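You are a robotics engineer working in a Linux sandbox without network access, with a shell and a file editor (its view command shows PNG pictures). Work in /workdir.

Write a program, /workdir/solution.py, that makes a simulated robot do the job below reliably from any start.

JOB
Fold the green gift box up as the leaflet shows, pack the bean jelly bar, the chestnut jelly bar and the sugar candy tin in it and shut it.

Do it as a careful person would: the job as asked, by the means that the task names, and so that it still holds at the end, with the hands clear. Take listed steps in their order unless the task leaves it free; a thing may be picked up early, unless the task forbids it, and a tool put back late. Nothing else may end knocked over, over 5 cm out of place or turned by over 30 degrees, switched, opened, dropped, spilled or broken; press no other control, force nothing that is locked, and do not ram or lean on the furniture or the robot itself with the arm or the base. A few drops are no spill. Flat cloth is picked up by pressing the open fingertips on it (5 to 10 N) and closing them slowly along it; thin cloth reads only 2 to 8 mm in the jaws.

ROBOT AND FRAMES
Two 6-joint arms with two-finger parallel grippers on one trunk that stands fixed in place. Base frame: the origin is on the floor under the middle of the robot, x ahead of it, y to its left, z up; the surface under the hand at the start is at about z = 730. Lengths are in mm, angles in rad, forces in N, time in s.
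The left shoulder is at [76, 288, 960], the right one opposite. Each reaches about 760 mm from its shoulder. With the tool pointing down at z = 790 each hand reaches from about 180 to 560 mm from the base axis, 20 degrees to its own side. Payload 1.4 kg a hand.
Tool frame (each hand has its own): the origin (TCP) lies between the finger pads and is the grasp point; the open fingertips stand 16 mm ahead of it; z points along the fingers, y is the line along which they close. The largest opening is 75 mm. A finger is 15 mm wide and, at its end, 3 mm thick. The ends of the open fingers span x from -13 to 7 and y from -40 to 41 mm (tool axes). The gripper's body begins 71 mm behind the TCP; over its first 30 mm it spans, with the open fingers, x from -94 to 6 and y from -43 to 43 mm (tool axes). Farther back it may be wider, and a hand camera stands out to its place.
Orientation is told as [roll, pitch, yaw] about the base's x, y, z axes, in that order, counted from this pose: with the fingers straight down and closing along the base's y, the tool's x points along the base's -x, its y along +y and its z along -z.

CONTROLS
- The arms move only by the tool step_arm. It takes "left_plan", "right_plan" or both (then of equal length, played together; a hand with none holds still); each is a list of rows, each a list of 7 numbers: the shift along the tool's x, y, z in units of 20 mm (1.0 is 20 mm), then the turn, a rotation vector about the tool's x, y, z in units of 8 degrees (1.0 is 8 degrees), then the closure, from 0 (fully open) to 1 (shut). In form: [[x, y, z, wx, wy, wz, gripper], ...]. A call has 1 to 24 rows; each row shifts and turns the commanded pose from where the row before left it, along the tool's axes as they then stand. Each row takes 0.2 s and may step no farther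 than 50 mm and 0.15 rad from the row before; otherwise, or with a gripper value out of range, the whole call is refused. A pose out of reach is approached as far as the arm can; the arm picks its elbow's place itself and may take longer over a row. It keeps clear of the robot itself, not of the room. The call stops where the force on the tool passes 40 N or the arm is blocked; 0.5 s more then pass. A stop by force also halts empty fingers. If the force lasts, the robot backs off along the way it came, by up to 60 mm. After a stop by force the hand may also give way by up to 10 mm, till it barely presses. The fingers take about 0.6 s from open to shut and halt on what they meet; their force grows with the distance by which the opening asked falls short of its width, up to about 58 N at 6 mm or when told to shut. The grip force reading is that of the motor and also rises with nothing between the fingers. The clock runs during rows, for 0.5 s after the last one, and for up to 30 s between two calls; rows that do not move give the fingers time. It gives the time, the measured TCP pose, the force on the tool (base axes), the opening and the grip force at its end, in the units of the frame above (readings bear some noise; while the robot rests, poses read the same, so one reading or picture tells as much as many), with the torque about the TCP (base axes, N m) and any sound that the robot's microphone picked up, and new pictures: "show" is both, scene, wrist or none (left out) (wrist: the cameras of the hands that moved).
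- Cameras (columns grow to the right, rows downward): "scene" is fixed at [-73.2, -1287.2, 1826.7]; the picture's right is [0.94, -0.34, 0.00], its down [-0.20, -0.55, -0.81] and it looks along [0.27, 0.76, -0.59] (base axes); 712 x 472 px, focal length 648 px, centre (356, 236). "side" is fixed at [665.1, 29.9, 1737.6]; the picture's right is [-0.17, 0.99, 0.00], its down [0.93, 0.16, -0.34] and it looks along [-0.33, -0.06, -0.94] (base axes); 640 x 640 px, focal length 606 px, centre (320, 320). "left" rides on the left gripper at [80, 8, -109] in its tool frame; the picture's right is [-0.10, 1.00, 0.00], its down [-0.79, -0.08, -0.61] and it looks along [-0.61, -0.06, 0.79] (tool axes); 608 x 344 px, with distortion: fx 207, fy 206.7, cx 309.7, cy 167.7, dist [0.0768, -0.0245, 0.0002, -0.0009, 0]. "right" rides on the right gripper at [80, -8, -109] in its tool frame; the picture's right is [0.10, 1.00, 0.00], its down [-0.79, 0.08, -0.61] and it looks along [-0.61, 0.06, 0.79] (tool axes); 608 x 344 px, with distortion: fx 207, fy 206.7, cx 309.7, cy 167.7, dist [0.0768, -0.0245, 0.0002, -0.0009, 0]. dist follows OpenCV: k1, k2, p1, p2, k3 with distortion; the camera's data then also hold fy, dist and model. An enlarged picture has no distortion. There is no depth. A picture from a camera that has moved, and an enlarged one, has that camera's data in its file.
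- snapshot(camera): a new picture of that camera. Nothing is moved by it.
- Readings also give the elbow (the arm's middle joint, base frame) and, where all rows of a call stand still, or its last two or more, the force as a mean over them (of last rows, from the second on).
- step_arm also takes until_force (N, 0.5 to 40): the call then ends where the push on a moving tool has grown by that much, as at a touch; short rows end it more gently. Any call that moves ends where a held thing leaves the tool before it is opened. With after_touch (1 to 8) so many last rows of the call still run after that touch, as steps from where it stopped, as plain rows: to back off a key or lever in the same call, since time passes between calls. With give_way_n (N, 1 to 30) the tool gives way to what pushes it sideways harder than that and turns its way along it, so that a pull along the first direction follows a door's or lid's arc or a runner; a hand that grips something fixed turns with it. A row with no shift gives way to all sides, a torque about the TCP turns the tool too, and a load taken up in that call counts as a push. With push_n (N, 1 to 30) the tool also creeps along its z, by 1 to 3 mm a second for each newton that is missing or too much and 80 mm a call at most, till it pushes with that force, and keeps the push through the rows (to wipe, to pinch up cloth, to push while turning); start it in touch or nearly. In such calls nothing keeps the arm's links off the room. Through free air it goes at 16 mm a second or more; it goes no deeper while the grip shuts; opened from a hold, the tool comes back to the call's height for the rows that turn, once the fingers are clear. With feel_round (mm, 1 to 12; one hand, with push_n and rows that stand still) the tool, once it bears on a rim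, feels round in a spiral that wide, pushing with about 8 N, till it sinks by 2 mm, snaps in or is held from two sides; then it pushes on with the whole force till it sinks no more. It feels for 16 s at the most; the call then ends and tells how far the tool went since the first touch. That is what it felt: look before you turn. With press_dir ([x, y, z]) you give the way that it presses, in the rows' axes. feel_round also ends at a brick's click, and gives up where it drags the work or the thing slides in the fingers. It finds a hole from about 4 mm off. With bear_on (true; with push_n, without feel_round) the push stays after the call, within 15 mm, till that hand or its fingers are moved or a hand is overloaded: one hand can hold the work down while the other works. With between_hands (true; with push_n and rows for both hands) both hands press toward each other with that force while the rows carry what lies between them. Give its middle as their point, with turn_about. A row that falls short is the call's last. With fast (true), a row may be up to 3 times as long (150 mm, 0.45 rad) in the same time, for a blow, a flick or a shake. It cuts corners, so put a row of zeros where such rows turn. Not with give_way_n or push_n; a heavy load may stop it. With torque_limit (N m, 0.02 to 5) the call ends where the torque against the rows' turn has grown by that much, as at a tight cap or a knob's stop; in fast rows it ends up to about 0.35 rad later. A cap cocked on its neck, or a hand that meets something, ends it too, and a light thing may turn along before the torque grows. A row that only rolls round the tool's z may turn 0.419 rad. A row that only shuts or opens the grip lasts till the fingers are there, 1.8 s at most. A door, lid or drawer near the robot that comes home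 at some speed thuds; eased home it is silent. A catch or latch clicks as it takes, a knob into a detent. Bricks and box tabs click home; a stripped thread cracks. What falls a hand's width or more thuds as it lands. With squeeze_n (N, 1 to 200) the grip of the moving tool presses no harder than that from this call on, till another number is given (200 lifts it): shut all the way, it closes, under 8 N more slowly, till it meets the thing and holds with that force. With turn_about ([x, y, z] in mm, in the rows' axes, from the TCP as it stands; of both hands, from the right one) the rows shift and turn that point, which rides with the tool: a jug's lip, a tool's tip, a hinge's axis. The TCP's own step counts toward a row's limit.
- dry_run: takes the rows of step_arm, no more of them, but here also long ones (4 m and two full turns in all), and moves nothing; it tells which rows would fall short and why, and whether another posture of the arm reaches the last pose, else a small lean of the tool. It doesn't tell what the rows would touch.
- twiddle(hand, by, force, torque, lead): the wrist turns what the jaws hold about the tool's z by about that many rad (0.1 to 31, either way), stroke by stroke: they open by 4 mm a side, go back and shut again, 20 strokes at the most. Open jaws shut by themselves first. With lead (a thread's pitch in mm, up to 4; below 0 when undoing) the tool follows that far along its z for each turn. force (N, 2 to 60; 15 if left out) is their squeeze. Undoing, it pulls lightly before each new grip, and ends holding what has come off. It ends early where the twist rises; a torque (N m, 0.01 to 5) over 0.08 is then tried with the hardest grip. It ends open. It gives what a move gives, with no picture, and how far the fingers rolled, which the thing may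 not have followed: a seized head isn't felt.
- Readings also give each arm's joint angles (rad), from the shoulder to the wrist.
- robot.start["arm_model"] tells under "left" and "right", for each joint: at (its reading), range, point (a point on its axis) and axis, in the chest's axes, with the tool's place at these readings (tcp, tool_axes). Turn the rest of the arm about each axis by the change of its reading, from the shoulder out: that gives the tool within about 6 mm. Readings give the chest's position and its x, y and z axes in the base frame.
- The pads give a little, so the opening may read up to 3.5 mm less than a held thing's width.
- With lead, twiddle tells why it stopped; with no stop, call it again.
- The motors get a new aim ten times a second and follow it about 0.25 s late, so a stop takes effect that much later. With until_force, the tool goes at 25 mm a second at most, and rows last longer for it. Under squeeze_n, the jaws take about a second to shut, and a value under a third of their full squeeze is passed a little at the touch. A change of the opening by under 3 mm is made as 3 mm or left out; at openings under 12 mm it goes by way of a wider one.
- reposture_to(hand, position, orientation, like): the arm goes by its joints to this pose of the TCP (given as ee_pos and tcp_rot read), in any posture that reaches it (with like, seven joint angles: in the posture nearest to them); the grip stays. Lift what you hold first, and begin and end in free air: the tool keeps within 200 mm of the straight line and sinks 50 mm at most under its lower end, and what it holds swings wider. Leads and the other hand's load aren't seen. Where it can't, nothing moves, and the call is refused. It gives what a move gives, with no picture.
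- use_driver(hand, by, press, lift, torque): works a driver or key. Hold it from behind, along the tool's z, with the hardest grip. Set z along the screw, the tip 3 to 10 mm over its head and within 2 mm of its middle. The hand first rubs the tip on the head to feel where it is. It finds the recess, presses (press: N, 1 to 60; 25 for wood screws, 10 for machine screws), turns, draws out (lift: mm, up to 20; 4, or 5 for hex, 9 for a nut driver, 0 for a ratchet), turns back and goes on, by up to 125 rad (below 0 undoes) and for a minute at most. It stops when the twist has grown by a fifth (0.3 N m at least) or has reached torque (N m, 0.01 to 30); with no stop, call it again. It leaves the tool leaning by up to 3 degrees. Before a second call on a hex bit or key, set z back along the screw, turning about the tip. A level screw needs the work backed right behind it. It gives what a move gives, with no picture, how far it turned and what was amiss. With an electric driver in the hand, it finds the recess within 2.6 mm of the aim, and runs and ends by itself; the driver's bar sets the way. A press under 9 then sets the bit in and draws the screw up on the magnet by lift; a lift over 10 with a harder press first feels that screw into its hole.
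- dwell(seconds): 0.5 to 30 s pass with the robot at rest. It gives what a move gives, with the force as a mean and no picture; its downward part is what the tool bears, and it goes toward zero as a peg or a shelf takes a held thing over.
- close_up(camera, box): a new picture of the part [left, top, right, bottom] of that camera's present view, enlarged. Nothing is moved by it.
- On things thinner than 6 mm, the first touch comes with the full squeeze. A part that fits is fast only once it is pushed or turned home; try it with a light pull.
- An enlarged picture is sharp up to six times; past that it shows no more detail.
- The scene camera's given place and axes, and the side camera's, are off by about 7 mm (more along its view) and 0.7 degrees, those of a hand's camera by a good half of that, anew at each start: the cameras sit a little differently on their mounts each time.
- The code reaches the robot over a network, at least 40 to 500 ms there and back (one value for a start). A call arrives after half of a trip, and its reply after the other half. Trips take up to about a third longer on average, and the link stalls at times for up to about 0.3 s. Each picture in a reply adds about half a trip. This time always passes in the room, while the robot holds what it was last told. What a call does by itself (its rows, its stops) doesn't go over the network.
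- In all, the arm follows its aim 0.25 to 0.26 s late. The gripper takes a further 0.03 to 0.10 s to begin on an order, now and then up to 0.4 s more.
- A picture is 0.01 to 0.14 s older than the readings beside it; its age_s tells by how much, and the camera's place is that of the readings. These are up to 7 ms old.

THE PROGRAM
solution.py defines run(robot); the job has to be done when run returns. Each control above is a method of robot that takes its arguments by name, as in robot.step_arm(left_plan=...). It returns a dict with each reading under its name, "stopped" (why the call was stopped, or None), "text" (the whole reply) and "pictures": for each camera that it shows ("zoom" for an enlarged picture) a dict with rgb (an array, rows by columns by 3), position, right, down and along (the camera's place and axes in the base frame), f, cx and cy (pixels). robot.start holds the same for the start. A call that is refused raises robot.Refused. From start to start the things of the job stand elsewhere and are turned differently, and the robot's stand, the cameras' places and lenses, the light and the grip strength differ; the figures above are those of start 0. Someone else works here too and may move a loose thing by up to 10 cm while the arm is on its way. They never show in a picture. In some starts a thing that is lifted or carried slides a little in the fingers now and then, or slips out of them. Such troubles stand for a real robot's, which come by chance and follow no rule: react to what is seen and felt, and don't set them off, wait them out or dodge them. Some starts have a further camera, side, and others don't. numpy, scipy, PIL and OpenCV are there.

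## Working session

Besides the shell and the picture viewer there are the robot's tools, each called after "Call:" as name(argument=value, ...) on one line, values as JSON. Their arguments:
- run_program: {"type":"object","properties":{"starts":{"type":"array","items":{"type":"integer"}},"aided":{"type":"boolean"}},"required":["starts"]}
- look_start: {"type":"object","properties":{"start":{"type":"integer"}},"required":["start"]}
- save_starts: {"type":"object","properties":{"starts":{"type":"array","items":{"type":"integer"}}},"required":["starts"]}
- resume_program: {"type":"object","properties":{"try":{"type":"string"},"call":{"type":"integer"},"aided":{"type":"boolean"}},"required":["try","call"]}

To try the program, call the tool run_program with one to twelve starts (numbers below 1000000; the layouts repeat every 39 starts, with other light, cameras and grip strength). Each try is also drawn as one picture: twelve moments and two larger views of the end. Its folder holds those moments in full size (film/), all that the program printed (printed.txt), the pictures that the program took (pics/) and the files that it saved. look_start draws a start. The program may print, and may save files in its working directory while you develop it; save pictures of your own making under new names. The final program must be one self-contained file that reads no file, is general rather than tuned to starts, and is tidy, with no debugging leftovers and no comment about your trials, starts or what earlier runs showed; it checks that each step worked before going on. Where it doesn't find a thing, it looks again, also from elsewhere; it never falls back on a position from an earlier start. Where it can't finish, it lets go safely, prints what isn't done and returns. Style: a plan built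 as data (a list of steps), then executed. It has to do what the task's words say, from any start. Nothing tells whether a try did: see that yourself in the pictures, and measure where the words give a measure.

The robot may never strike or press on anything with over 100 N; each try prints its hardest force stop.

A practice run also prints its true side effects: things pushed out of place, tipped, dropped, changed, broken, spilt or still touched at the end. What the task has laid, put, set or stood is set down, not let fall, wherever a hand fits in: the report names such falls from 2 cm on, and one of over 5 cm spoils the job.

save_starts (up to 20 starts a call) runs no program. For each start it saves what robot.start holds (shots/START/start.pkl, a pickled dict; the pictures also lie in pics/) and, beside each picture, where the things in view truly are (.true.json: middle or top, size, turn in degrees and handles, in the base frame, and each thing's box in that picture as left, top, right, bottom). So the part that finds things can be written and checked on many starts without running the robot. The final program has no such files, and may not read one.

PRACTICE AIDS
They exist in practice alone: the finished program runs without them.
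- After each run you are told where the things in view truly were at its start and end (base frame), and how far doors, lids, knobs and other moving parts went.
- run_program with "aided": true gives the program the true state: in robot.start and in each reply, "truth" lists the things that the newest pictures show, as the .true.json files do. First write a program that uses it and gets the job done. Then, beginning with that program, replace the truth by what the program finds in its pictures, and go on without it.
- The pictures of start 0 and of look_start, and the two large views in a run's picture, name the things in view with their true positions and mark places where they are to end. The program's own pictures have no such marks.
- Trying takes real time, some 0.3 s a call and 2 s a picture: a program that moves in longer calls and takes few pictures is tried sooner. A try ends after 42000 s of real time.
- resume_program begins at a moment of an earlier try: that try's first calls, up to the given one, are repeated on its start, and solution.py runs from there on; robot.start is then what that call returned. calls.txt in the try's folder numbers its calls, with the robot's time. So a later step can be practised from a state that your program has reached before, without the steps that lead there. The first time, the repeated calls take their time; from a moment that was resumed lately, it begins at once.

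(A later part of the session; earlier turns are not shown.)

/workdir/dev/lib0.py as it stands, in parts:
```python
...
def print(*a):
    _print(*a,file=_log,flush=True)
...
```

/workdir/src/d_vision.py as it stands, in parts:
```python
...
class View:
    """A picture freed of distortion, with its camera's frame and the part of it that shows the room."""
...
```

```bash
cd /workdir && cat src/e_rig.py
```

```text
# ---------------------------------------------------------------- moving and looking

class Unfinished(Exception):
    """A step could not be done."""


class Halted(Exception):
    """A move was cut short."""


# A place for a point of the tool, with the tool's axes, the jaws' gap and the force to push with.
Aim = namedtuple("Aim", "place axes gap force point")


def aim(base, place, yaw=0.0, lean=(0, 0), gap=0.0, force=(0, 0, 0), finger=0):
    """An aim given in the frame base; lean tips the wrist toward its x and y, finger picks a pad by its side."""
    axes = turn(np.radians([-lean[1], lean[0], 0])) @ rz(yaw) @ DOWN
    return Aim(carry(base, place), base[:3, :3] @ axes, gap, base[:3, :3] @ vec(*force), TIP + (0, finger * gap / 2, 0))


def tool_frame(target):
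    return frame(target.place - target.axes @ target.point, target.axes)


def blend(a, b, t):
    mixed = Aim(*(x + (y - x) * t for x, y in zip(a, b)))
    angles = [Rotation.from_matrix(target.axes @ DOWN).as_euler("XYZ") for target in (a, b)]
    return mixed._replace(axes=Rotation.from_euler("XYZ", angles[0] + (angles[1] - angles[0]) * t).as_matrix() @ DOWN)


def raised(target, height):
    """The same aim without its push, at least that high over the table."""
    return target._replace(place=vec(*target.place[:2], max(target.place[2], TABLE + height)), force=np.zeros(3))


def through(target, place):
    """The same pose, with its force acting through another place."""
    return target._replace(place=place, point=target.point + (place - target.place) @ target.axes)


WORLD = frame((0, 0, TABLE))


class Rig:
    """The robot, moved by where its hands truly are."""

    def __init__(self, robot):
        self.robot, self.reply = robot, robot.start
        self.arms = {hand: Arm(hand, robot.start) for hand in HANDS}
        self.aims = {hand: self.reached(hand) for hand in HANDS}
        self.clicks = 0

    def joints(self, hand):
        return backward(hand, read_frame(self.reply, hand))

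    def tool(self, hand):
        return self.arms[hand].tool(self.joints(hand))

    def gap(self, hand):
        return float(np.clip(self.reply[hand + "_grip_width"], 0, JAWS))

    def reached(self, hand):
        T = self.tool(hand)
        return Aim(carry(T, TIP), T[:3, :3], self.gap(hand), np.zeros(3), TIP)

    def eased(self, hand, target):
        """The target, leaned as little as it takes to bring it within the arm's reach."""
        leans = [(0, 0)] + [(size * x, size * y) for size in range(5, 41, 5) for x, y in ((-1, 0), (0, 1), (0, -1), (1, 0))]
        options = (target._replace(axes=turn(np.radians([-y, x, 0])) @ target.axes) for x, y in leans)
        return next((option for option in options if self.room(hand, option) > 1), target)

    def room(self, hand, target):
        return self.arms[hand].room(tool_frame(target), target.force, target.point)

    def bulk(self, hand, target):
        """The room that an arm takes up at that aim, but for the fingertips."""
        arm, T, points = self.arms[hand], tool_frame(target), hand_cloud(round(target.gap))
        links = arm_cloud(hand, arm.motors(T, target.force, target.point))
        return np.vstack([carry(T, points[points[:, 2] < -10]), links])

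    def clearance(self, paths):
        """How near the arms come to each other between the first and the last but one of these aims."""
        nearest = 30
        for stage, t in product(range(len(next(iter(paths.values()))) - 2), np.linspace(0.15, 0.85, 6)):
            left, right = (self.bulk(hand, blend(*paths[hand][stage:stage + 2], t) if hand in paths else self.aims[hand]) for hand in HANDS)
            nearest = min(nearest, cKDTree(left).query(right, distance_upper_bound=30)[0].min())
        return round(nearest)

    def posture(self, hand, place, force, obstacles):
        """The easiest way for the shut fingers to press on a place while the hand keeps clear of the obstacles."""
        tree = cKDTree(obstacles)

        def merit(yaw, lean):
            target = aim(frame(), place, yaw, lean, 0, force)
            points = self.bulk(hand, target)
            clear = min(tree.query(points, distance_upper_bound=25)[0].min(), points[:, 2].min() - TABLE, 25)
            return min(clear - 10, 3 * self.room(hand, target)) + clear / 5 - np.hypot(*lean) / 8 - abs(yaw) / 40, target

        s = HANDS[hand]
        choices = product(s * np.arange(-90, 61, 30), product((-20, -10, 0, 10), s * np.arange(0, 41, 10)))
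        m, c = max(((merit(*choice), choice) for choice in choices), key=lambda option: option[0][0]); log('   posture', hand, round(m[0]), int(c[0]), vec(*c[1]))
        return m[1]

    def row_count(self, hand, a, b, speed):
        swing = np.abs(backward(hand, tool_frame(b)) - backward(hand, tool_frame(a)))
        seconds = max(np.linalg.norm(b.place - a.place) / speed,
                      np.linalg.norm(rotvec(a.axes.T @ b.axes)) / 0.6, swing[5] / 0.6, swing[:3].max() / 0.7,
                      np.linalg.norm(b.force - a.force) / 15, abs(b.gap - a.gap) / (2 * speed))
        return max(1, int(np.ceil(seconds / 0.2)))

    def rows(self, hand, targets):
        arm, rows = self.arms[hand], []
        before = arm.motors(tool_frame(self.aims[hand]), self.aims[hand].force, self.aims[hand].point)
        for target in targets:
            q = arm.motors(tool_frame(target), target.force, target.point)
            arm.heading = np.clip(arm.heading + (q - before) / FRICTION, -1, 1)
            step = inverse(arm.command) @ forward(hand, q + FRICTION * arm.heading)
            shift, twist = step[:3, 3], rotvec(step[:3, :3])
            shift *= min(1, 49 / (np.linalg.norm(shift) + 1e-9))
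            twist *= min(1, 0.148 / (np.linalg.norm(twist) + 1e-9))
            rows.append(np.r_[shift / 20, np.degrees(twist) / 8, np.clip(1 - target.gap / JAWS, 0, 1)].tolist())
            arm.command, before = arm.command @ frame(shift, turn(twist)), q
        return rows

    def move(self, paths, speed=120.0, carrying=False, **options):
        """Take each hand through its aims, together; card that slides out of the jaws does not end the move."""
        tracks = {hand: [] for hand in paths}
        for stage in zip(*paths.values()):
            starts = [tracks[hand][-1] if tracks[hand] else self.aims[hand] for hand in paths]
            count = max(self.row_count(*leg, speed) for leg in zip(paths, starts, stage))
            for hand, a, b in zip(paths, starts, stage):
                tracks[hand] += [blend(a, b, (k + 1) / count) for k in range(count)]
        length, done, restarts = len(next(iter(tracks.values()))), 0, 0
        while done < length:
            count = int(np.ceil((length - done) / np.ceil((length - done) / 21)))
            stop = self.play({hand: track[done:done + count] for hand, track in tracks.items()}, options)
            if stop:
                restarts += 1
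                if carrying or restarts > 3 or "held thing" not in stop:
                    raise Halted(stop)
                count = int(np.clip(int(re.search(r"row (\d+)", stop)[1]) - 2, 0, count - 1))
                self.aims.update({hand: track[done + count] for hand, track in tracks.items()})
            done += count

    def play(self, tracks, options):
        """Send one call's worth of aims; returns why it was cut short, if it was."""
        plans = {}
        for hand, track in tracks.items():
            targets = [blend(self.aims[hand], track[0], 0.35)] + track
            targets[-1:] = [blend(targets[-2], targets[-1], t) for t in (0.6, 0.9, 1)]
            plans[hand + "_plan"] = self.rows(hand, targets)
            self.aims[hand] = targets[-1]
        self.reply = self.robot.step_arm(**plans, **options)
        self.clicks += "click" in self.reply["text"]
        short = sum(float(mm) + 100 * float(rad) for mm, rad in re.findall(r"short by ([\d.]+) mm and ([\d.]+) rad", self.reply["text"]))
        stop = self.reply["stopped"] or ("a pose was out of reach" if short > 25 else None)
        for hand in tracks:
            self.arms[hand].adrift |= bool(stop or short)
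            if stop:
                self.arms[hand].command = read_frame(self.reply, hand)
        return stop

    def anchor(self, hand):
        """In free air, make the robot's own command equal to the one that is kept here."""
        arm = self.arms[hand]
        if arm.adrift:
            angles = Rotation.from_matrix(arm.command[:3, :3] @ DOWN).as_euler("xyz")
            try:
                self.reply = self.robot.reposture_to(hand=hand, position=arm.command[:3, 3].tolist(),
                                                     orientation=angles.tolist(), like=self.reply[hand + "_joint angles"])
                arm.adrift = False
            except self.robot.Refused:
                pass

    def wait(self, seconds):
        self.reply = self.robot.dwell(seconds=seconds)
        self.clicks += "click" in self.reply["text"]

    def view(self, hand, margin=3):
        """A picture from that hand's camera, with the hands masked."""
        arm = self.arms[hand]
        view = View(self.robot.snapshot(camera=hand)["pictures"][hand])
        view.hand, view.joints = hand, backward(hand, view.camera @ inverse(arm.read_mount))
        view.camera = arm.tool(view.joints) @ arm.mount()
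        for other in HANDS:
            own = other == hand
            pieces = hand_pieces(self.gap(other)) + ([] if own else [corners((-20, 100), (-22, 22), (-150, -95))])
            for piece in pieces:
                view.hide(carry(arm.tool(view.joints) if own else self.tool(other), piece), margin if own else 2 * margin)
        if self.aims[hand].force.any():
            view.doubt = 3 * view.doubt
        return view
```

```bash
cd /workdir && cat src/f_job.py
```

```text
# ---------------------------------------------------------------- the job

OTHER = {"left": "right", "right": "left"}
PARKED = ((340, 270, 190), (5, 20))
SURVEY = [((0, 100, 130), 0, (15, 10)), ((-20, 70, 100), -75, (0, -5)), ((20, -10, 90), -15, (-20, 30)), ((-10, 50, 100), 55, (5, 25))]

# A line on the table in the bench frame, with the hand that works across it and how that hand is turned.
Line = namedtuple("Line", "hand point outward yaw tilt")
# A hand's path; steer, if given, yields it piece by piece, according to where the hand has got to.
Stroke = namedtuple("Stroke", "path speed hold steer", defaults=[0, None])


def cis(deg):
    return np.exp(1j * np.radians(deg))


def underside(radius, fold):
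    """A point under a flap that is folded so far, as out from its crease + up * 1j."""
    return (radius - 0.5j * CARD) * cis(fold) + 0.5j * CARD


def sided(hand, base, place, yaw=0.0, lean=(0, 0), gap=0.0, force=(0, 0, 0), finger=0):
    """An aim written for the left hand, mirrored for the right one."""
    s = HANDS[hand]
    return aim(base, vec(*place) * (1, s, 1), s * yaw, (lean[0], s * lean[1]), gap, vec(*force) * (1, s, 1), s * finger)


class Job:
    def __init__(self, robot):
        self.rig = Rig(robot)
        self.box, self.folds = None, dict(FLAT)

    def move(self, speed=120.0, options=None, **paths):
        return self.rig.move(paths, speed, **(options or {}))

    def travel(self, options=None, **targets):
        """Go up, across above the card and down to the targets, swinging as wide as keeps the hands apart."""
        height = max(75, blank_cloud(frame(), self.folds)[:, 2].max() + 30)

        def route(width):
            paths = {}
            for hand, target in targets.items():
                start, end = raised(self.rig.aims[hand], height), raised(target, height)
                wide = [via._replace(place=blend(start, end, t).place + (0, width * HANDS[hand], 0)) for via, t in ((start, 0.1), (end, 0.9))]
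                paths[hand] = [self.rig.eased(hand, via) for via in [start] + wide * bool(width) + [end, target]]
            return paths

        routes = []
        for width in (0, 30, 60, 100, 150):
            routes.append((self.rig.clearance(route(width)), -width))
            if routes[-1][0] > 14:
                break
        self.move(160, options, **route(-max(routes)[1]))

    def park(self, *hands):
        self.travel(**{hand: sided(hand, WORLD, (340, 270, 190), 0, (5, 20), JAWS) for hand in hands})
        for hand in hands:
            self.rig.anchor(hand)

    def overview(self):
        """Pictures from both hands that cover the table."""
        views = []
        for place, lean in (((300, 190, 170), (28, 0)), PARKED):
            self.travel(**{hand: sided(hand, WORLD, place, 0, lean, JAWS) for hand in HANDS})
            views += [self.rig.view(hand, 10) for hand in HANDS]
        return views

    def survey(self):
        """Find the flat blank and use it as a target to learn where the hands truly are."""
        rig, views = self.rig, self.overview()
        sightings = list(filter(None, (sight_blank(view, search_blank(view)) for view in views)))
        seen = [level(view.camera @ inverse(relative)) for view, relative, _ in sightings]
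        middle = frame(np.clip(carry(seen[0] if seen else WORLD, (30, 0, 0)), (370, -70, TABLE), (430, 70, TABLE)))
        for hand in HANDS:
            for place, yaw, lean in SURVEY:
                self.move(160, **{hand: [sided(hand, middle, place, yaw, lean, JAWS)]})
                views.append(rig.view(hand, 10))
                sightings += filter(None, [sight_blank(views[-1], seen[:1]) or sight_blank(views[-1], search_blank(views[-1]))])
            self.park(hand)
        self.views = views; log('sightings', [s[0].hand[0] + str(views.index(s[0])) for s in sightings])
        if min(sum(view.hand == hand for view, _, _ in sightings) for hand in HANDS) < 4:
            return False
        view, relative, _ = sightings[0]
        self.box, _ = calibrate(rig.arms, sightings, level(view.camera @ inverse(relative)), [])
        own = [[view for view in views if view.hand == hand] for hand in HANDS]
        for _ in range(2):
            marks = [(group[0], finger_marks(rig.arms[group[0].hand], group)) for group in own]
            self.box, misfit = calibrate(rig.arms, sightings, self.box, marks)
        rig.aims = {hand: rig.reached(hand) for hand in HANDS}
        for view in views:
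            view.camera = rig.arms[view.hand].tool(view.joints) @ rig.arms[view.hand].mount()
        log('misfit', misfit, [(a.errors[6:12], np.degrees(a.errors[:6])) for a in rig.arms.values()])
        return misfit.max() < 12

    @property
    def bench(self):
        """The working frame: under the middle of the floor panel, x toward the left side, y toward the front wall."""
        return level(self.box) @ frame(R=rz(90))

    def at(self, *place_and_posture, **more):
        return aim(self.bench, *place_and_posture, **more)

    def look(self, hands, loose=None):
        """Measure the box anew from these hands; loose gives the range of each crease that may have moved far."""
        views = [self.rig.view(hand) for hand in hands]
        fit = track_blank(views, self.box, self.folds, loose or {})
        show(self, views, fit)
        if trusted(fit):
            self.box, self.folds = fit.box, fit.folds
        return trusted(fit)

    def slide(self, goal):
        """With a fingertip of each hand on the flat blank, slide and turn it to the goal."""
        poses = between(level(self.box), goal)
        spots = slide_spots(poses)
        paths = {}
        for hand, spot in zip(HANDS, spots):
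            places = np.array([carry(pose, spot) for pose in poses]) - (0, 0, TABLE)
            drags = 2.2 * unit(np.gradient(places, axis=0) + 1e-6)
            paths[hand] = [aim(WORLD, place, 0, (-5, 18 * HANDS[hand]), 0, drag + (0, 0, -5))
                           for place, drag in zip(places, drags)]
        self.travel(**{hand: raised(path[0], 12) for hand, path in paths.items()})
        self.move(40, **{hand: [path[0]._replace(force=vec(0, 0, -5))] for hand, path in paths.items()})
        self.move(60, **paths)
        self.move(40, **{hand: [path[-1]._replace(force=vec(0, 0, -5)), raised(path[-1], 12)] for hand, path in paths.items()})
        self.box = goal

    def watch(self, y=0.0, loose=None):
        """Lift both hands over that part of the box and measure it."""
        base = frame(carry(self.bench, (0, y, 0)))
        self.travel(**{hand: sided(hand, base, (-15 * HANDS[hand], 85, 155), 0, (10, 14), JAWS) for hand in HANDS})
        return self.look(HANDS, loose)

    def work(self, hand, strokes, spot, shapes=(), press=18, before=0):
        """Pin the card at spot with the other hand while this one makes its strokes, so many of them before the pin is set."""
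        rig, holder = self.rig, OTHER[hand]
        strokes = [stroke._replace(path=[rig.eased(hand, target) for target in stroke.path]) for stroke in strokes]
        arm = [rig.bulk(hand, target) for stroke in strokes for target in stroke.path[::2] + stroke.path[-1:]]
        card = [blank_cloud(*shape) for shape in [(self.box, self.folds), *shapes][before:]]
        place = carry(self.bench, (*spot, CARD)[:3])
        press = min(press, SHOULDER_TORQUE / np.linalg.norm(place[:2] - (80, 290 * HANDS[holder])))
        lift = 35 if before else 14
        pin = rig.posture(holder, place, -press * UP, np.vstack(arm + [points - lift * UP for points in (arm[0], arm[-1])] + card))
        touch, above = raised(pin, 0), raised(pin, place[2] - TABLE + lift)
        self.travel(**{hand: strokes[0].path[0], holder: above})
        for k, (path, speed, hold, steer) in enumerate(strokes):
            if k == before:
                self.move(50, **{holder: [touch, pin]})
            for piece in steer() if steer else [path]:
                counter = [pin._replace(force=vec(*-0.55 * target.force[:2], -press)) if k >= before else above for target in piece]
                self.move(speed, **{hand: [rig.eased(hand, target) for target in piece], holder: counter})
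            where(self, hand)
            if hold:
                rig.wait(hold)
        self.move(50, **{holder: [touch, above]})

    def pad(self, line, place, lean, gap, force=0j, finger=1):
        """An aim for the outer (1) or inner (-1) finger pad; place and force are given as out from the line + up * 1j."""
        outward = vec(*line.outward, 0)
        side = finger * np.sign(rz(line.yaw)[:, 1] @ outward)
        return self.at(vec(*line.point, place.imag) + place.real * outward, line.yaw,
                       (lean * outward - line.tilt * rz(line.yaw)[:, 0])[:2], gap, force.real * outward + force.imag * UP, side)

    def heave(self, line, length, spot, angle, bite=7.0, follow=0.8, lean=8):
        """Pin a lying flap and lift the far edge of the blank by friction, so that the flap's crease takes a set."""
        def pose(fold, inward, onward, clear=0.0):
            return self.pad(line, underside(length + clear, fold), lean - follow * fold, 64, complex(-inward, onward) * cis(fold))

        load = 0.2 + 200 / length
        hinge = about(carry(self.bench, (*line.point, 0)), turn(self.bench[:3, :3] @ np.cross((*line.outward, 0), UP) * np.radians(angle)))
        self.work(line.hand, [
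            Stroke([raised(pose(0, 0, 0, 6), 12), pose(0, 0, -3, 4), pose(0, bite + 1, -4), pose(0, bite, -3)], 40),
            Stroke([pose(fold, bite, load * min(1, fold / 13)) for fold in (0.3, 1, 3, *np.linspace(8, angle, 6))], 45),
            Stroke([pose(2 * angle / 3, bite, load), pose(angle / 3, bite, 0), pose(angle / 3, 0, 0), pose(angle / 3, 0, 0, 20)], 80),
        ], spot, [(hinge @ self.box, self.folds)])

    def alone(self, hand, strokes):
        """Make strokes with one hand while the other stays out of the way."""
        self.park(OTHER[hand])
        self.travel(**{hand: self.rig.eased(hand, strokes[0].path[0])})
        for path, speed, hold, _ in strokes:
            self.move(speed, **{hand: [self.rig.eased(hand, target) for target in path]})
            where(self, hand)
            if hold:
                self.rig.wait(hold)

    def handling(self, wall, thickness, legs, follow=1.0):
        """Strokes that pinch a standing wall, take it through each leg's motions and let go."""
        def pose(motion, gap, height=20):
            target = self.pad(wall, height * 1j, 0, gap, finger=0)
            return target._replace(place=carry(motion, target.place), axes=turn(follow * rotvec(motion[:3, :3])) @ target.axes)

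        still, shut, last = frame(), thickness - 2.2, legs[-1][-1]
        return ([Stroke([pose(still, 44, 55), pose(still, 44), pose(still, shut)], 50, 0.5)]
                + [Stroke([pose(motion, shut) for motion in leg], 60, 0.5) for leg in legs]
                + [Stroke([pose(last, 30), pose(last, 30, 60)], 70)])

    def shift(self, wall, goal):
        """Slide the box to the goal by a standing wall."""
        start = level(self.box)
        self.alone(wall.hand, self.handling(wall, CARD, [[pose @ inverse(start) for pose in between(start, goal)]]))
        self.box = goal

    def rock(self, wall, name, spot, angle, thickness=CARD, follow=0.7):
        """Tip the box by a standing wall over the crease of a flap that stays down, so that the crease takes a set."""
        pivot, axis = carry(self.box, PANELS[name][1]), -self.box[:3, :3] @ np.radians(PANELS[name][2])
        legs = [[about(pivot, turn(tip * axis)) for tip in tips] for tips in (np.linspace(0, angle, 6), np.linspace(angle, 5, 4))]
        strokes = self.handling(wall, thickness, legs, follow)
        if spot:
            self.work(wall.hand, strokes, spot, [(legs[0][-1] @ self.box, self.folds)], 14)
        else:
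            self.alone(wall.hand, strokes)

    def sweep(self, line, name, length, torque, spot, end, hold=0, scoop=15, gap=64):
        """Put a finger, leaning by scoop, under a flap that stands off the table and fold the flap to end."""
        lifted = name == "lid flap" and self.folds[name] < 15
        start, overlap = 18 if lifted else self.folds[name], max(13, length / 8)

        def pose(fold, clear=0.0, load=1.0, ground=3.5):
            lean = np.interp(fold, (20, 75), (scoop, 15))
            lever = np.interp(fold, (75 - lean, 90 - lean), (length, length - overlap))
            slant = cis(max(fold, 90 - lean))
            tip = underside(length, fold)
            tip -= min((tip.imag - ground) / slant.imag, overlap) * slant
            rise = min(90 - fold, lean + 10)
            force = load * torque / (lever * cis(fold + rise).imag)
            return self.pad(line, tip + clear, lean, gap, -force * cis(-rise))

        def miss(target):
            offset = self.bench[:3, :3].T @ (carry(self.rig.tool(line.hand), target.point) - target.place)
            return complex(offset[:2] @ line.outward, offset[2])

        def steer():
            ground = 4.0 + (np.clip(miss(entry).imag, -3, 4) if grounded else 0)
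            fold, load, folds = start, 0.75, np.arange(start, 181, 2)
            for _ in range(16):
                goal = min(end, fold + 20)
                yield [pose(part, 0, load, ground) for part in (fold + 3, (fold + goal) / 2, goal)]
                fold = min(folds, key=lambda part: abs(miss(pose(part, 0, 0, ground))))
                load = np.clip(load + (goal - fold) * min(length, 60) ** 2 / (1500 * torque), 0.2, 2.2)
                log('      steer', round(goal), round(fold), round(load, 2), np.round(miss(pose(fold, 0, 0, ground)), 1), round(ground, 1))
                if fold > end - 4:
                    break

        back, away, entry = min(end, 100), scoop * 2 / 3, pose(start, 0 if lifted else 6, 0)
        grounded = entry.place[2] < TABLE + 4
        self.work(line.hand, [
            Stroke([raised(pose(start, away + 2, 0), 14), pose(start, away, 0, 7), entry._replace(force=-2 * grounded * UP)], 40),
            Stroke([pose(fold) for fold in np.linspace(start, end, 20)], max(30, length / 3), hold, steer),
            Stroke([pose(fold, 0, load) for fold, load in zip(np.linspace(end, back, 4), (0.5, 0.4, 0.3, 0.2))]
                   + [pose(back - 25, 8, 0), raised(pose(back - 25, 12, 0), length + 15)], 60),
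        ], spot, [(self.box, {**self.folds, "back wall": 0, name: fold}) for fold in (min(end, 90), end)], before=int(lifted))

    def tuck(self, hand, name, spot, end, hold=0):
        """Swing a standing ear inward, pushing low on it with the flat or the back of the shut fingers."""
        u, v = np.sign(PANELS[name][1][:2])
        upright = {**self.folds, PANELS[name][0]: 86}

        def pose(fold, clear=0.0, force=1.1):
            T = inverse(self.bench) @ panel_frames(self.box, {**upright, name: fold})[name]
            outward = unit(vec(*-T[:2, 2], 0))
            yaw = HANDS[hand] * np.clip(v * (fold - 90), 0, 65)
            back, flat = rz(yaw).T[:2]
            place = carry(T, (u * 94, v * 94, 0)) + outward * (7 * abs(outward @ back) + 3.5 * abs(outward @ flat) + clear)
            return self.at(place, yaw, (3 * outward + 12 * (outward @ flat) * flat)[:2], 0, -force * outward)

        start = self.folds[name]
        self.work(hand, [
            Stroke([pose(start - 15, 12, 0)] + [pose(fold) for fold in np.linspace(start, end, 17)], 40, hold),
            Stroke([pose(end - 20, 0, 0.7), pose(100, 0, 0), pose(80, 4, 0), raised(pose(80, 6, 0), 60)], 60),
        ], spot, [(self.box, {**self.folds, name: end})], 14)

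    def roll(self, line, spot):
        """Raise the front wall, bend the inner wall over it with one finger and pinch it home against the other."""
        wall, bend = self.folds["front wall"], self.folds["wall top"] + self.folds["inner wall"]

        def pose(wall, bend, push, clear=0.0):
            way, top = wall + bend, underside(40.9, wall)
            lean = np.interp(way, (60, 130, 180, 210), (35, 20, 18, 0))
            edge = 40.9 * cis(wall) + 6.9 * cis(wall + min(0.8 * bend, 90)) + underside(39.4, way)
            tip = edge - min(13, edge.imag - 3) * cis(max(way, 101 - lean)) + np.interp(way, (120, 180), (3, 0)) + clear
            gap = np.interp(bend, (0, 30, 80, 120), (-6, 10, 6, 0)) + (top - tip).real / cis(lean).real
            force = push * cis(90 + max(way, 90))
            return self.pad(line, tip, lean, max(gap, 0), complex(min(force.real, 0), force.imag), -1)

        def astride(gap, outer=CARD / 2, force=0j):
            return self.pad(line, outer - gap + 9j, 0, gap, force, -1)

        rise = [pose(wall, bend, 0, 12), pose(wall, bend, 0)] + [pose(fold, bend, 1) for fold in np.linspace(wall + 12, 90, 8)]
        over = [pose(90, 12, 2.5), pose(90, 26, 4.5), pose(90, 45, 5.2), pose(90, 60, 5.6), pose(90, 75, 6), pose(90, 90, 7)]
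        ease = [pose(86, 70, 2), pose(80, 50, 0)]
        down = [pose(86, 75, 3.5), pose(88, 90, 6), pose(88, 100, 7), pose(89, 115, 7.5), pose(90, 130, 8.5)]
        self.work(line.hand, [Stroke(rise + over, 40), Stroke(ease, 30), Stroke(down + [astride(28, force=-8j), astride(24, force=-2j)], 25)],
                  spot, [(self.box, {**self.folds, "front wall": 90, "wall top": top}) for top in (45, 90)])
        self.park(OTHER[line.hand])
        crown, apart = self.pad(line, -6 + 44j, 0, 0, -17j, 0), astride(20, 6.5)
        self.move(20, **{line.hand: [astride(6, -0.5)]}); where(self, line.hand)
        self.move(20, {"squeeze_n": 12}, **{line.hand: [astride(6, -0.5, -17j)] * 8}); where(self, line.hand)
        self.move(80, {"squeeze_n": 200}, **{line.hand: [astride(6, -0.5, -8j), apart, raised(apart, 52), raised(crown, 52), raised(crown, 0), crown, crown]}); where(self, line.hand)
        self.move(60, **{line.hand: [raised(crown, 0), raised(crown, 60)]})

    def shut(self, line):
        """Lower the lid with one finger while the next backs the box; the other hand pins the box, then tucks the flap in."""
        hand, helper = line.hand, OTHER[line.hand]
        wall, lid, flap = (self.folds[name] for name in ("back wall", "lid", "lid flap"))

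        def on_lid(wall, lid, push, clear=0.0):
            way = wall + lid
            overlap, slant = np.interp(way, (50, 80, 135), (16, 20, 48.7)), cis(max(way, 68))
            tip = 40.8 * cis(wall) + underside(108.7, way) - overlap * slant + np.interp(way, (120, 155), (3, 0))
            return self.pad(line, tip + clear, 37, 68, push * slant * cis(108), -1)

        def astride(lid, push, backing=0.0):
            target = self.pad(line, 2.3 + 30j, 34 - 0.9 * (lid - 66), 68, complex(-backing, -push))
            return through(target, self.pad(line, -57 + 30j, 0, 0).place)

        def on_flap(lid, fold, push, clear=0.0):
            way = 90 + lid + fold
            tip = 40.8j + 108.7 * cis(90 + lid) + underside(21, way) - (clear + 1.5) * cis(way + 90)
            return self.pad(line, tip, -52, 0, push * cis(way + 95), 0)

        def pin(push=0.0):
            return self.pad(line, -114.5 + 45j, -42, 0, push + 0.7 - 15j, 0)

        swing = ([on_lid(wall, lid, 0, 20)] + [on_lid(fold, lid + 5, 1.3) for fold in np.linspace(wall, 90, 7)]
                 + [on_lid(90, fold, 3.2) for fold in np.linspace(lid + 12, 63, 9)])
        self.travel(**{hand: swing[0], helper: raised(pin(), 58)})
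        self.move(30, **{helper: [raised(pin(), 0), pin()]})
        self.move(55, **{hand: swing, helper: [pin(np.linalg.norm(target.force[:2])) for target in swing]}); where(self, helper)
        aside = [raised(pin(), 47), self.pad(line, -144 + 52j, -52, 0, 0j, 0), self.pad(line, -142 + 90j, -52, 0, 0j, 0), on_flap(62, flap, 0, 6)]
        self.move(40, **{hand: [astride(62, 1.6)] * 4, helper: aside}); where(self, hand)
        tuck = [[(62, flap, 0.6), (62, flap + 8, 1.5), (62, 80, 2.7), (62, 92, 3.8)], [(62, 102, 4.2), (63, 110, 4.4)], [(69, 108, 4.2), (76, 104, 4)]]
        for part in tuck:
            targets = [on_flap(*stage) for stage in part]
            self.move(15, **{helper: targets, hand: [astride(stage[0], np.interp(stage[0], (62, 69), (0.8, 3.5)), 0.85 * np.linalg.norm(target.force[:2]))
                                                     for stage, target in zip(part, targets)]}); where(self, helper)
        self.move(20, **{helper: [on_flap(76, 95, 0), on_flap(74, 80, 0, 25)], hand: [astride(79, 5)] * 2}); where(self, hand)
        self.move(20, **{hand: [astride(85, 7), astride(90, 12)]}); where(self, hand)
        self.rig.wait(10)
        self.move(20, **{hand: [astride(90, 6), astride(90, 3), astride(90, 0), astride(78, 0)]}); where(self, hand)
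        self.move(40, **{hand: [self.pad(line, 8 + 75j, 20, 68)]}); where(self, hand)
```

```bash
cd /workdir && cat dev/harness.py dev/mock.py; for n in 9 15 16 17 18 20 21; do echo "#### x$n"; cat dev/x$n.py; done
```

```text
# ---- dev harness
import pickle, base64, time
np.set_printoptions(precision=1,suppress=True,linewidth=200)
_log=open('log.txt','w')
def log(*a): print(*a,file=_log,flush=True)
SHORT={'left side':'LS','right side':'RS','left front ear':'LFE','right front ear':'RFE','left back ear':'LBE','right back ear':'RBE','front wall':'FW','wall top':'WT','inner wall':'IW','back wall':'BW','lid':'LID','lid flap':'FLAP','left lid wing':'LW','right lid wing':'RW'}
STD=('t:','stops so far','left_','right_','left joints','right joints','chest','truth','picture','Picture')
class Spy:
    n=0;truth={};fresh={}
    def __init__(s,r): s._r=r;s.start=r.start;s.Refused=r.Refused
    def __getattr__(s,k):
        def f(**kw):
            r=getattr(s._r,k)(**kw)
            if k!='dry_run': Spy.n+=1
            if k not in('snapshot','close_up'):
                for l in r['text'].split('\n'):
                    if not l.startswith(STD): log('   !!',Spy.n,l[:250])
            for t in r.get('truth') or []: Spy.truth[t['name']]=t;Spy.fresh[t['name']]=Spy.n
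            return r
        return f
def show(job,views,fit):
    ims=[]
    fr=panel_frames(fit.box,fit.folds)
    for v,c in zip(views,fit.cameras):
        im=cv2.resize(np.clip(v.rgb*1.25,0,255).astype(np.uint8),None,fx=2,fy=2,interpolation=cv2.INTER_CUBIC);e=match_edges(v,c,fr,3)
        for q,o in zip(v.project(e.point),e.found&(abs(e.offset)<1.2)): cv2.circle(im,tuple(np.round(q*2+.5).astype(int)),1,(255,255,0) if o else (255,0,0),-1)
        cv2.putText(im,str(Spy.n),(210,30),0,1,(255,0,255),2);ims.append(im[:560,200:1016])
    cv2.imwrite(f'look_{Spy.n:03d}.jpg',np.hstack(ims)[...,::-1])
    tr=lambda n:Spy.truth['green gift box '+n]['now'] if Spy.fresh.get('green gift box '+n,-9)>=Spy.n-len(views) else None
    b=Spy.truth.get('green gift box')
    log(f'  look {Spy.n} hit {fit.hits.sum()}/{fit.misses.sum()} box',fit.box[:3,3],np.degrees(rotvec(fit.box[:3,:3])),b and (b['centre'],b['yaw']+90,b['tilt']),' '.join(f"{SHORT[n]}{a:.0f}"+(f"({tr(n):.0f})" if tr(n) is not None else '') for n,a in fit.folds.items() if abs(a)>2.5 or abs(tr(n) or 0)>2.5))
def where(job,h,tag=''):
    r=job.rig;a=r.aims[h];I=inverse(job.box)
    log('  ',tag,Spy.n,h,'at',carry(I,carry(r.tool(h),a.point)),'aim',carry(I,a.place),'F',I[:3,:3]@r.reply[h+'_contact_force'],'gap',r.gap(h))
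    if ZOOM: zoom(job)
ZOOM=False
def ck(job,name):
    robot,job.rig.robot=job.rig.robot,None
    rig=dict(job.rig.__dict__);job.rig.robot=robot
    rig['arms']={h:dict(a.__dict__) for h,a in rig['arms'].items()};rig['aims']={h:tuple(a) for h,a in rig['aims'].items()};rig['reply']={k:v for k,v in rig['reply'].items() if k not in('pictures','truth')};rig.pop('robot')
    pickle.dump((Spy.n,rig,{k:v for k,v in job.__dict__.items() if k not in('rig','views')}),open(f'ck_{name}.pkl','wb'));log('== ck',name,Spy.n,'t',job.rig.reply['t'])
def begin(robot):
    if not CK: return Job(Spy(robot))
    import zlib
    Spy.n,rig,d=pickle.loads(zlib.decompress(base64.b64decode(CK)))
    sp=Spy(robot);sp.start=dict(rig['reply'],pictures={h:dict(position=[0,0,0],right=[1,0,0],down=[0,1,0],along=[0,0,1]) for h in HANDS})
    job=Job(sp);job.__dict__.update(d)
    for h,a in rig.pop('arms').items(): job.rig.arms[h].__dict__.update(a)
    rig['aims']={h:Aim(*a) for h,a in rig['aims'].items()};job.rig.__dict__.update(rig)
    if type(robot).__name__=='Mock': robot.attach(job)
    return job
_cams={}
def zoom(job,cam='scene',at=(0,0,30),half=170):
    if cam not in _cams: _cams[cam]=View(job.rig.robot.snapshot(camera=cam)['pictures'][cam])
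    v=_cams[cam];P=carry(job.box,at);uv=v.pixels(P);k=half*v.focal[0]/carry(inverse(v.camera),P)[2];H,W=v.clear.shape
    r=job.rig.robot.close_up(camera=cam,box=[int(max(0,uv[0]-k)),int(max(0,uv[1]-k*.7)),int(min(W,uv[0]+k)),int(min(H,uv[1]+k*.7))])
    im=r['pictures']['zoom']['rgb'][...,::-1].copy();cv2.putText(im,str(Spy.n),(10,30),0,1,(255,0,255),2);cv2.imwrite(f'look_{Spy.n:03d}.jpg',im)
    b=Spy.truth.get('green gift box')
    log('  zoom',Spy.n,b and (b['centre'],b['yaw']+90,b['tilt']),' '.join(f"{SHORT[n[15:]]}{t['now']:.0f}" for n,t in Spy.truth.items() if abs(t.get('now',0))>1.5 and Spy.fresh[n]==Spy.n))
def peek(job,cam,at,half=14):
    """close-up by a hand camera of a bench point"""
    rig=job.rig;T=rig.tool(cam)@rig.arms[cam].mount();p=carry(inverse(T),carry(job.bench,at));n=p[:2]/p[2];r2=n@n
    uv=n*(1+.0768*r2-.0245*r2*r2)*207+(309.7,167.7);k=max(half*207/p[2],16)
    r=rig.robot.close_up(camera=cam,box=[int(max(0,uv[0]-k*1.45)),int(max(0,uv[1]-k)),int(min(608,uv[0]+k*1.45)),int(min(344,uv[1]+k))])
    im=r['pictures']['zoom']['rgb'][...,::-1].copy();im=(255*(im/255.)**.6).astype(np.uint8);cv2.putText(im,str(Spy.n),(10,30),0,1,(255,0,255),2);cv2.imwrite(f'look_{Spy.n:03d}.jpg',im)
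ang=lambda n:Spy.truth['green gift box '+n]['now']
# offline kinematic check of solution.py (needs a checkpoint)
import os,sys
os.makedirs('/workdir/tmp/mock',exist_ok=True);os.chdir('/workdir/tmp/mock')
exec(open('/workdir/solution.py').read())
from scipy.spatial import cKDTree,ConvexHull
def cloud(gap):
    out=[]
    for p in hand_pieces(gap)+[corners((68,95),(-14,14),(-128,-98)),corners((-20,70),(-5,5),(-150,-125))]:
        t=np.linspace(0,1,6)[:,None,None,None];out.append((p[:,None]*t+p[None]*(1-t)).reshape(-1,3))
    return np.unique(np.round(np.vstack(out)/4)*4,axis=0)
CL={g:cloud(g) for g in range(0,76,15)}
_g=corners(np.arange(-150,242,3),np.arange(-123,124,3),[1.5]);PTS={n:_g[inside(p[3],_g[:,:2])] for n,p in PANELS.items()};OWN=[SHORT.get(n,n) for n,P in PTS.items() for _ in P]
class Mock:
    class Refused(Exception): pass
    start={}
    def attach(s,job): s.job=job;s.cmd={h:a.command.copy() for h,a in job.rig.arms.items()};s.g={h:job.rig.aims[h].gap for h in HANDS};s.t=job.rig.reply['t'];s.prev=dict(job.rig.aims)
    def rep(s):
        r=dict(t=s.t,text='t:',stopped=None)
        for h in HANDS:
            a=s.job.rig.aims[h];T=forward(h,s.job.rig.arms[h].motors(tool_frame(a)))
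            r.update({h+'_ee_pos':T[:3,3],h+'_tcp_rot':Rotation.from_matrix(T[:3,:3]@DOWN).as_euler('xyz'),h+'_grip_width':s.g[h],h+'_contact_force':-a.force,h+'_joint angles':[0]*7})
        return r
    def step_arm(s,**kw):
        for h in HANDS:
            for row in kw.get(h+'_plan',[]): s.g[h]=75*(1-row[6])
            if h+'_plan' in kw: n=len(kw[h+'_plan']);assert n<=24
        s.t+=.2*n+.7;msg={}
        for t in np.linspace(.1,1,10):
            C={};SK={}
            for h in HANDS:
                a=TR[h][min(len(TR[h])-1,int(t*len(TR[h])))] if h+'_plan' in kw else s.job.rig.aims[h]
                T=tool_frame(a);q=np.degrees(backward(h,T));C[h]=carry(T,CL[int(round(a.gap/15))*15])
                if s.job.rig.arms[h].room(T)<0: msg[h+'q']=(round(s.job.rig.arms[h].room(T)),q.round())
                if a.force.any():
                    qq=s.job.rig.arms[h].motors(T,a.force,a.point)
                    if np.degrees(np.minimum(qq-JOINT_LOW,JOINT_HIGH-qq)).min()<-3: msg[h+'fq']=np.degrees(qq).round()
                body=C[h][CL[int(round(a.gap/15))*15][:,2]<-30]
                if body[:,2].min()<742: msg[h+'table']=round(body[:,2].min()-730)
                fr=panel_frames(s.job.box,s.job.folds);body=C[h][CL[int(round(a.gap/15))*15][:,2]<-12]
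                d,k=cKDTree(np.vstack([carry(fr[n],P) for n,P in PTS.items()])).query(body)
                if d.min()<6: msg[h+' '+OWN[k[d.argmin()]]]=(round(d.min()),carry(inverse(T),body[d.argmin()]).round())
                C[h]=np.vstack([C[h],s.job.rig.bulk(h,a)]);SK[h]=skeleton(h,s.job.rig.arms[h].motors(T,a.force,a.point))
            sk=cKDTree(SK['left']).query(SK['right'])[0].min()
            if sk<160: msg['skel']=min(msg.get('skel',999),round(sk))
            d=cKDTree(C['left']).query(C['right'])[0].min()
            if d<14: msg['hands']=min(msg.get('hands',99),round(d))
        if msg: print('call',Spy.n+1,msg)
        return s.rep()
    def snapshot(s,**k): return s.rep()
    def dwell(s,seconds): s.t+=seconds;return s.rep()
    def reposture_to(s,**kw): return s.rep()
TR={};_rows=Rig.rows
def rows(self,hand,targets): TR[hand]=targets;return _rows(self,hand,targets)
Rig.rows=rows
def _look(self,hands,*a,**k): Spy.n+=len(hands);return True
Job.look=_look
def zoom(*a,**k): Spy.n+=1
peek=zoom
import collections;Spy.truth=collections.defaultdict(lambda:collections.defaultdict(lambda:38))
if '-v' in sys.argv: log=lambda *a:print(*a) if len(a)<10 else 0
m=Mock();run(m);print('mock ok t=%.0f'%m.t)
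#### x9
def run(robot):
    global ZOOM
    job=begin(robot);rig=job.rig;ZOOM=True
    try:
        job.heave(Line('right',(81.5,-12),(-1,0),90,20),204.2,(110,12),42,7,.6);job.folds['left side']=14;job.watch(0,{'left side':(0,30)})
        job.heave(Line('left',(-81.5,12),(1,0),-90,3),203.2,(-110,-12),42,4,.6);job.folds['right side']=14;job.watch(0,{'right side':(0,30)})
        ck(job,'set')
        job.sweep(Line('left',(81.5,25),(1,0),-90,15),'left side',41.2,150,(0,-25),145,8);job.folds['left side']=82;job.watch(0,{'left side':(0,120)})
        job.sweep(Line('right',(-81.5,-25),(-1,0),90,20),'right side',41.2,150,(0,25),145,8);job.folds['right side']=82;job.watch(0,{'right side':(0,120)})
        ck(job,'sides')
    except Halted as e: log('HALT',e)
#### x15
def run(robot):
    global ZOOM
    job=begin(robot);rig=job.rig
    try:
        for hand,name,spot in [('left','left front ear',(0,-80)),('left','right front ear',(0,-80)),('right','left back ear',(0,85)),('right','right back ear',(0,85))]:
            job.tuck(hand,name,spot,148,6);job.folds[name]=85;job.watch(0,{name:(-20,110)})
        ck(job,'ears')
        job.rock(Line('right',(-82,-35),(-1,0),90,30),'front wall',(-10,76),46);job.folds['front wall']=10;job.watch(0,{'front wall':(0,40)})
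        job.sweep(Line('left',(81.5,25),(1,0),-90,15),'left side',41.2,40,(0,-35),95);job.folds['left side']=86;job.watch(0)
        ck(job,'fw');ZOOM=True
        job.roll(Line('left',(0,59.1),(0,1),0,0),(0,-45));job.folds.update({n:90 for n in('front wall','wall top','inner wall','left side','right side')});job.watch(0)
        ck(job,'roll')
    except Halted as e: log('HALT',e)
#### x16
def run(robot):
    global ZOOM
    job=begin(robot);rig=job.rig;ZOOM=True
    try:
        for hand,v,spot in [('left',45,(-62,52)),('left',45,(-62,51))]:
            job.park(*HANDS)
            line=Line(hand,(v,59.1),(0,1),0,0);other=OTHER[hand]
            astride=lambda gap,outer=CARD/2,force=0j:job.pad(line,outer-gap+12j,0,gap,force,-1)
            place=carry(job.bench,(*spot,46));press=min(20,SHOULDER_TORQUE/np.linalg.norm(place[:2]-(80,290*HANDS[other])))
            pin=rig.posture(other,place,-press*UP,np.vstack([rig.bulk(hand,a) for a in (astride(6),raised(astride(28,7),56))]))
            job.travel(**{hand:raised(astride(28,7),56),other:raised(pin,58)})
            job.move(40,**{hand:[astride(28,7),astride(6,-.5)]});where(job,hand)
            job.move(40,{'squeeze_n':6},**{hand:[astride(6,-.5)]*3})
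            job.move(40,**{other:[raised(pin,0),pin,pin]});where(job,other)
            job.move(40,**{hand:[astride(6,-.5,-10j)]*4});where(job,hand)
            job.move(40,{'squeeze_n':200},**{hand:[astride(6,-.5),astride(24,6)]});where(job,hand)
            job.move(60,**{hand:[raised(astride(24,6),60)],other:[raised(pin,60)]});where(job,hand)
            if ang('wall top')>80: break
        job.watch(0)
        ck(job,'roll')
    except Halted as e: log('HALT',e)
#### x17
def grip(job,wall,gap,height=22): return job.pad(wall,height*1j,0,gap,finger=0)
def moved(T,a): return a._replace(place=carry(T,a.place),axes=T[:3,:3]@a.axes)
def handle(job,wall,motions):
    h=wall.hand
    job.park(OTHER[h]);job.travel(**{h:grip(job,wall,40,55)})
    job.move(50,**{h:[grip(job,wall,40,14),grip(job,wall,5,14)]});job.rig.wait(.5)
    for ms in motions:
        job.move(60,**{h:[moved(T,grip(job,wall,5,14)) for T in ms]});where(job,h)
    job.move(60,**{h:[moved(ms[-1],grip(job,wall,30,z)) for z in (14,60)]})
def run(robot):
    global ZOOM
    job=begin(robot);rig=job.rig;ZOOM=True
    try:
        goal=on_table(426,92,-102)
        handle(job,Line('left',(0,55.8),(0,1),0,0),[[p@inverse(level(job.box)) for p in between(level(job.box),goal)]]);job.box=goal;job.watch(-90)
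        ck(job,'shift')
        job.rock(Line('left',(-20,55.8),(0,1),0,25),'left lid wing',(100,-166),46,7.2,1);job.folds['left lid wing']=12;job.watch(-90,{'left lid wing':(0,40)})
        job.rock(Line('left',(20,55.8),(0,1),0,-10),'right lid wing',(-100,-166),46,7.2,1);job.folds['right lid wing']=12;job.watch(-90,{'right lid wing':(0,40)})
        ck(job,'wset')
        job.sweep(Line('right',(77,-181),(1,0),90,15),'left lid wing',33,130,(-5,-128),165,8);job.folds['left lid wing']=92;job.watch(-90,{'left lid wing':(0,120)})
        job.sweep(Line('left',(-77,-151),(-1,0),-90,20),'right lid wing',33,130,(5,-194),165,8);job.folds['right lid wing']=92;job.watch(-90,{'right lid wing':(0,120)})
        ck(job,'wings')
    except Halted as e: log('HALT',e)
#### x18
def run(robot):
    global ZOOM
    job=begin(robot);rig=job.rig;ZOOM=False
    try:
        crown=job.at((-30,51.5,45),0,(0,0),0,(0,0,-22))
        job.alone('left',[Stroke([raised(crown,58),raised(crown,0),crown],40,8),Stroke([raised(crown,0),raised(crown,60)],60)]);job.watch(0)
        job.shift(Line('left',(-82,20),(-1,0),-90,15),on_table(418,92,-103));job.watch(-90)
        job.heave(Line('left',(77,-156),(-1,0),-90,25),187,(99,-182),46,6,.6);job.folds['left lid wing']=14;job.watch(-90,{'left lid wing':(0,40)})
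        job.rock(Line('left',(53,-55.8),(0,1),0,0),'right lid wing',(-100,-172),48,CARD,1);job.folds['right lid wing']=14;job.watch(-90,{'right lid wing':(0,40)})
        ck(job,'wset')
        job.sweep(Line('right',(77,-170),(1,0),90,15),'left lid wing',33,110,(-30,-125),160,8);job.folds['left lid wing']=92;job.watch(-90,{'left lid wing':(0,120)})
        job.sweep(Line('left',(-77,-156),(-1,0),-90,20),'right lid wing',33,110,(15,-194),160,8);job.folds['right lid wing']=92;job.watch(-90,{'right lid wing':(0,120)})
        ck(job,'wings')
        job.rock(Line('left',(-82,30),(-1,0),-90,30),'back wall',(-5,-84),48);job.folds['back wall']=12;job.watch(-90,{'back wall':(0,30)})
        ck(job,'tip');ZOOM=True
        job.sweep(Line('right',(28,-208.7),(0,-1),0,0),'lid flap',32.6,175,(-22,-152),168,8,55,40);job.folds['lid flap']=98;job.watch(-90,{'lid flap':(0,120)})
        ck(job,'flap')
        job.sweep(Line('right',(15,-59.2),(0,-1),0,0),'back wall',149.5,200,(-10,10),86,3,45,35);job.folds['back wall']=50;job.watch(-30,{'back wall':(10,90)})
        ck(job,'bw')
        job.shut(Line('right',(0,-59.2),(0,-1),0,0),(-20,55.5,45))
        job.folds.update({'back wall':90,'lid':90});job.watch(0)
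        for _ in range(2): rig.wait(10);zoom(job)
        ck(job,'shut')
    except Halted as e: log('HALT',e)
#### x20
def run(robot):
    global ZOOM
    job=begin(robot);rig=job.rig;ZOOM=False
    try:
        crown=job.at((-30,51.5,45),0,(0,0),0,(0,0,-22))
        job.alone('left',[Stroke([raised(crown,58),raised(crown,0),crown],40,8),Stroke([raised(crown,0),raised(crown,60)],60)]);job.watch(0)
        job.shift(Line('left',(-82,20),(-1,0),-90,15),on_table(418,92,-103));job.watch(-90)
        job.heave(Line('left',(77,-156),(-1,0),-90,25),187,(99,-182),46,6,.6);job.folds['left lid wing']=14;job.watch(-90,{'left lid wing':(0,40)})
        job.rock(Line('left',(53,-55.8),(0,1),0,0),'right lid wing',(-100,-172),48,CARD,1);job.folds['right lid wing']=14;job.watch(-90,{'right lid wing':(0,40)})
        job.sweep(Line('right',(77,-170),(1,0),90,15),'left lid wing',33,110,(-30,-125),158,8);job.folds['left lid wing']=92;job.watch(-90,{'left lid wing':(0,120)})
        job.sweep(Line('left',(-77,-156),(-1,0),-90,20),'right lid wing',33,110,(15,-194),158,8);job.folds['right lid wing']=92;job.watch(-90,{'right lid wing':(0,120)})
        job.rock(Line('left',(-82,30),(-1,0),-90,30),'back wall',(-5,-75),48);job.folds['back wall']=8;job.watch(-90,{'back wall':(0,30)})
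        ck(job,'tip')
        job.sweep(Line('right',(28,-208.7),(0,-1),0,0),'lid flap',32.6,175,(-22,-152),125,3,55,40);job.folds['lid flap']=70;job.watch(-90,{'lid flap':(0,120)})
        job.sweep(Line('right',(15,-59.2),(0,-1),0,0),'back wall',149.5,200,(-10,10),86,3,45,35);job.folds['back wall']=40;job.folds['lid']=7;job.park(*HANDS);job.watch(0,{'back wall':(10,90)})
        ck(job,'bw');ZOOM=True
        job.shut(Line('right',(0,-59.2),(0,-1),0,0),(-12,51.5,45))
        job.folds.update({'back wall':90,'lid':90,'lid flap':90});job.watch(0)
        for _ in range(2): rig.wait(15);zoom(job)
        ck(job,'shut')
    except Halted as e: log('HALT',e)
#### x21
def run(robot):
    job=begin(robot);rig=job.rig
    t=time.process_time();ok=job.survey();log(ok,'cpu',time.process_time()-t,'t',rig.reply['t'])
    pickle.dump((job.box,[{**v.__dict__,'rgb':v.rgb.astype(np.float16),'excess':0,'green':0} for v in job.views],Spy.truth),open('views.pkl','wb'))
```

View /workdir/start0/pics/000_side.png

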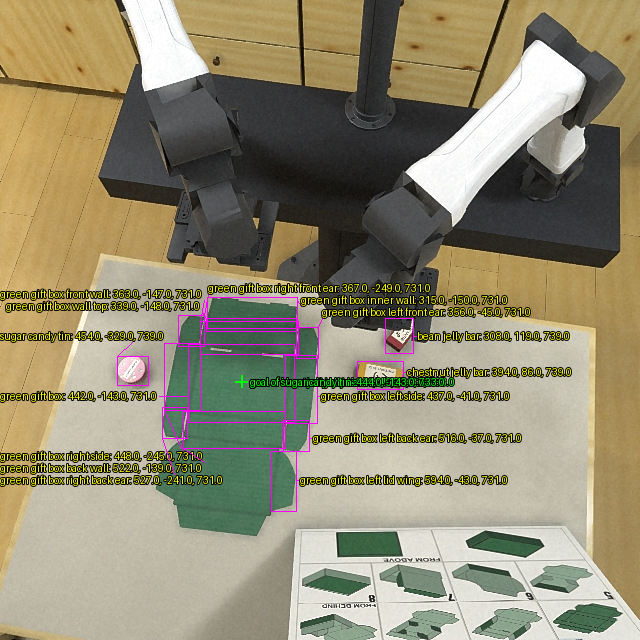

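```bash
cd /workdir && cat > dev/load.py <<'E'
import pickle,glob,os,sys,time
os.chdir('/workdir')
exec(''.join(open(f).read() for f in sorted(glob.glob('/workdir/src/[a-y]_*.py'))))
np.set_printoptions(precision=1,suppress=True,linewidth=200)
log=print
def load(path):
    box,vs,truth=pickle.load(open(path,'rb'))[:3];views=[]
    for d in vs:
        v=View.__new__(View);v.__dict__.update(d);v.rgb=v.rgb.astype(np.float32);v.excess=v.rgb[...,1]-v.rgb[...,0];v.green=v.excess/(v.rgb[...,1]+v.rgb[...,0]+12);views.append(v)
    return box,views,truth
def mont(ims,c,name='tmp/a.png'):
    ims=[np.clip(i,0,255).astype(np.uint8) for i in ims]
    while len(ims)%c: ims.append(ims[0]*0)
    cv2.imwrite(name,np.vstack([np.hstack(ims[i:i+c]) for i in range(0,len(ims),c)])[...,::-1])
STARTS=[0,2,3,4,5,7,9,10,11,13,16,18]
E
cat > tmp/t1.py <<'E'
exec(open('/workdir/dev/load.py').read())
box,views,truth=load('runs/069_start16/views.pkl')
mont([cv2.resize(v.rgb*(.5+.5*v.clear[...,None]),None,fx=.75,fy=.75) for v in views],3)
for n,t in truth.items():
    if 'gift box ' not in n: print(n,t)
E
python3 tmp/t1.py
```

```text
green gift box {'name': 'green gift box', 'centre': [322.0, 27.0, 731.0], 'size': [163.0, 118.0, 3.0], 'yaw': -109.0, 'tilt': 0, 'foot_top_z': [730.0, 733.0]}
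bean jelly bar {'name': 'bean jelly bar', 'centre': [241.0, 302.0, 739.0], 'size': [74.0, 30.0, 18.0], 'yaw': 149.0, 'tilt': 0, 'foot_top_z': [730.0, 748.0]}
chestnut jelly bar {'name': 'chestnut jelly bar', 'centre': [401.0, 359.0, 739.0], 'size': [74.0, 30.0, 18.0], 'yaw': -171.0, 'tilt': 0, 'foot_top_z': [730.0, 748.0]}
sugar candy tin {'name': 'sugar candy tin', 'centre': [350.0, -218.0, 739.0], 'size': [47.0, 47.0, 18.0], 'yaw': 16.0, 'tilt': 0, 'foot_top_z': [730.0, 748.0]}
```

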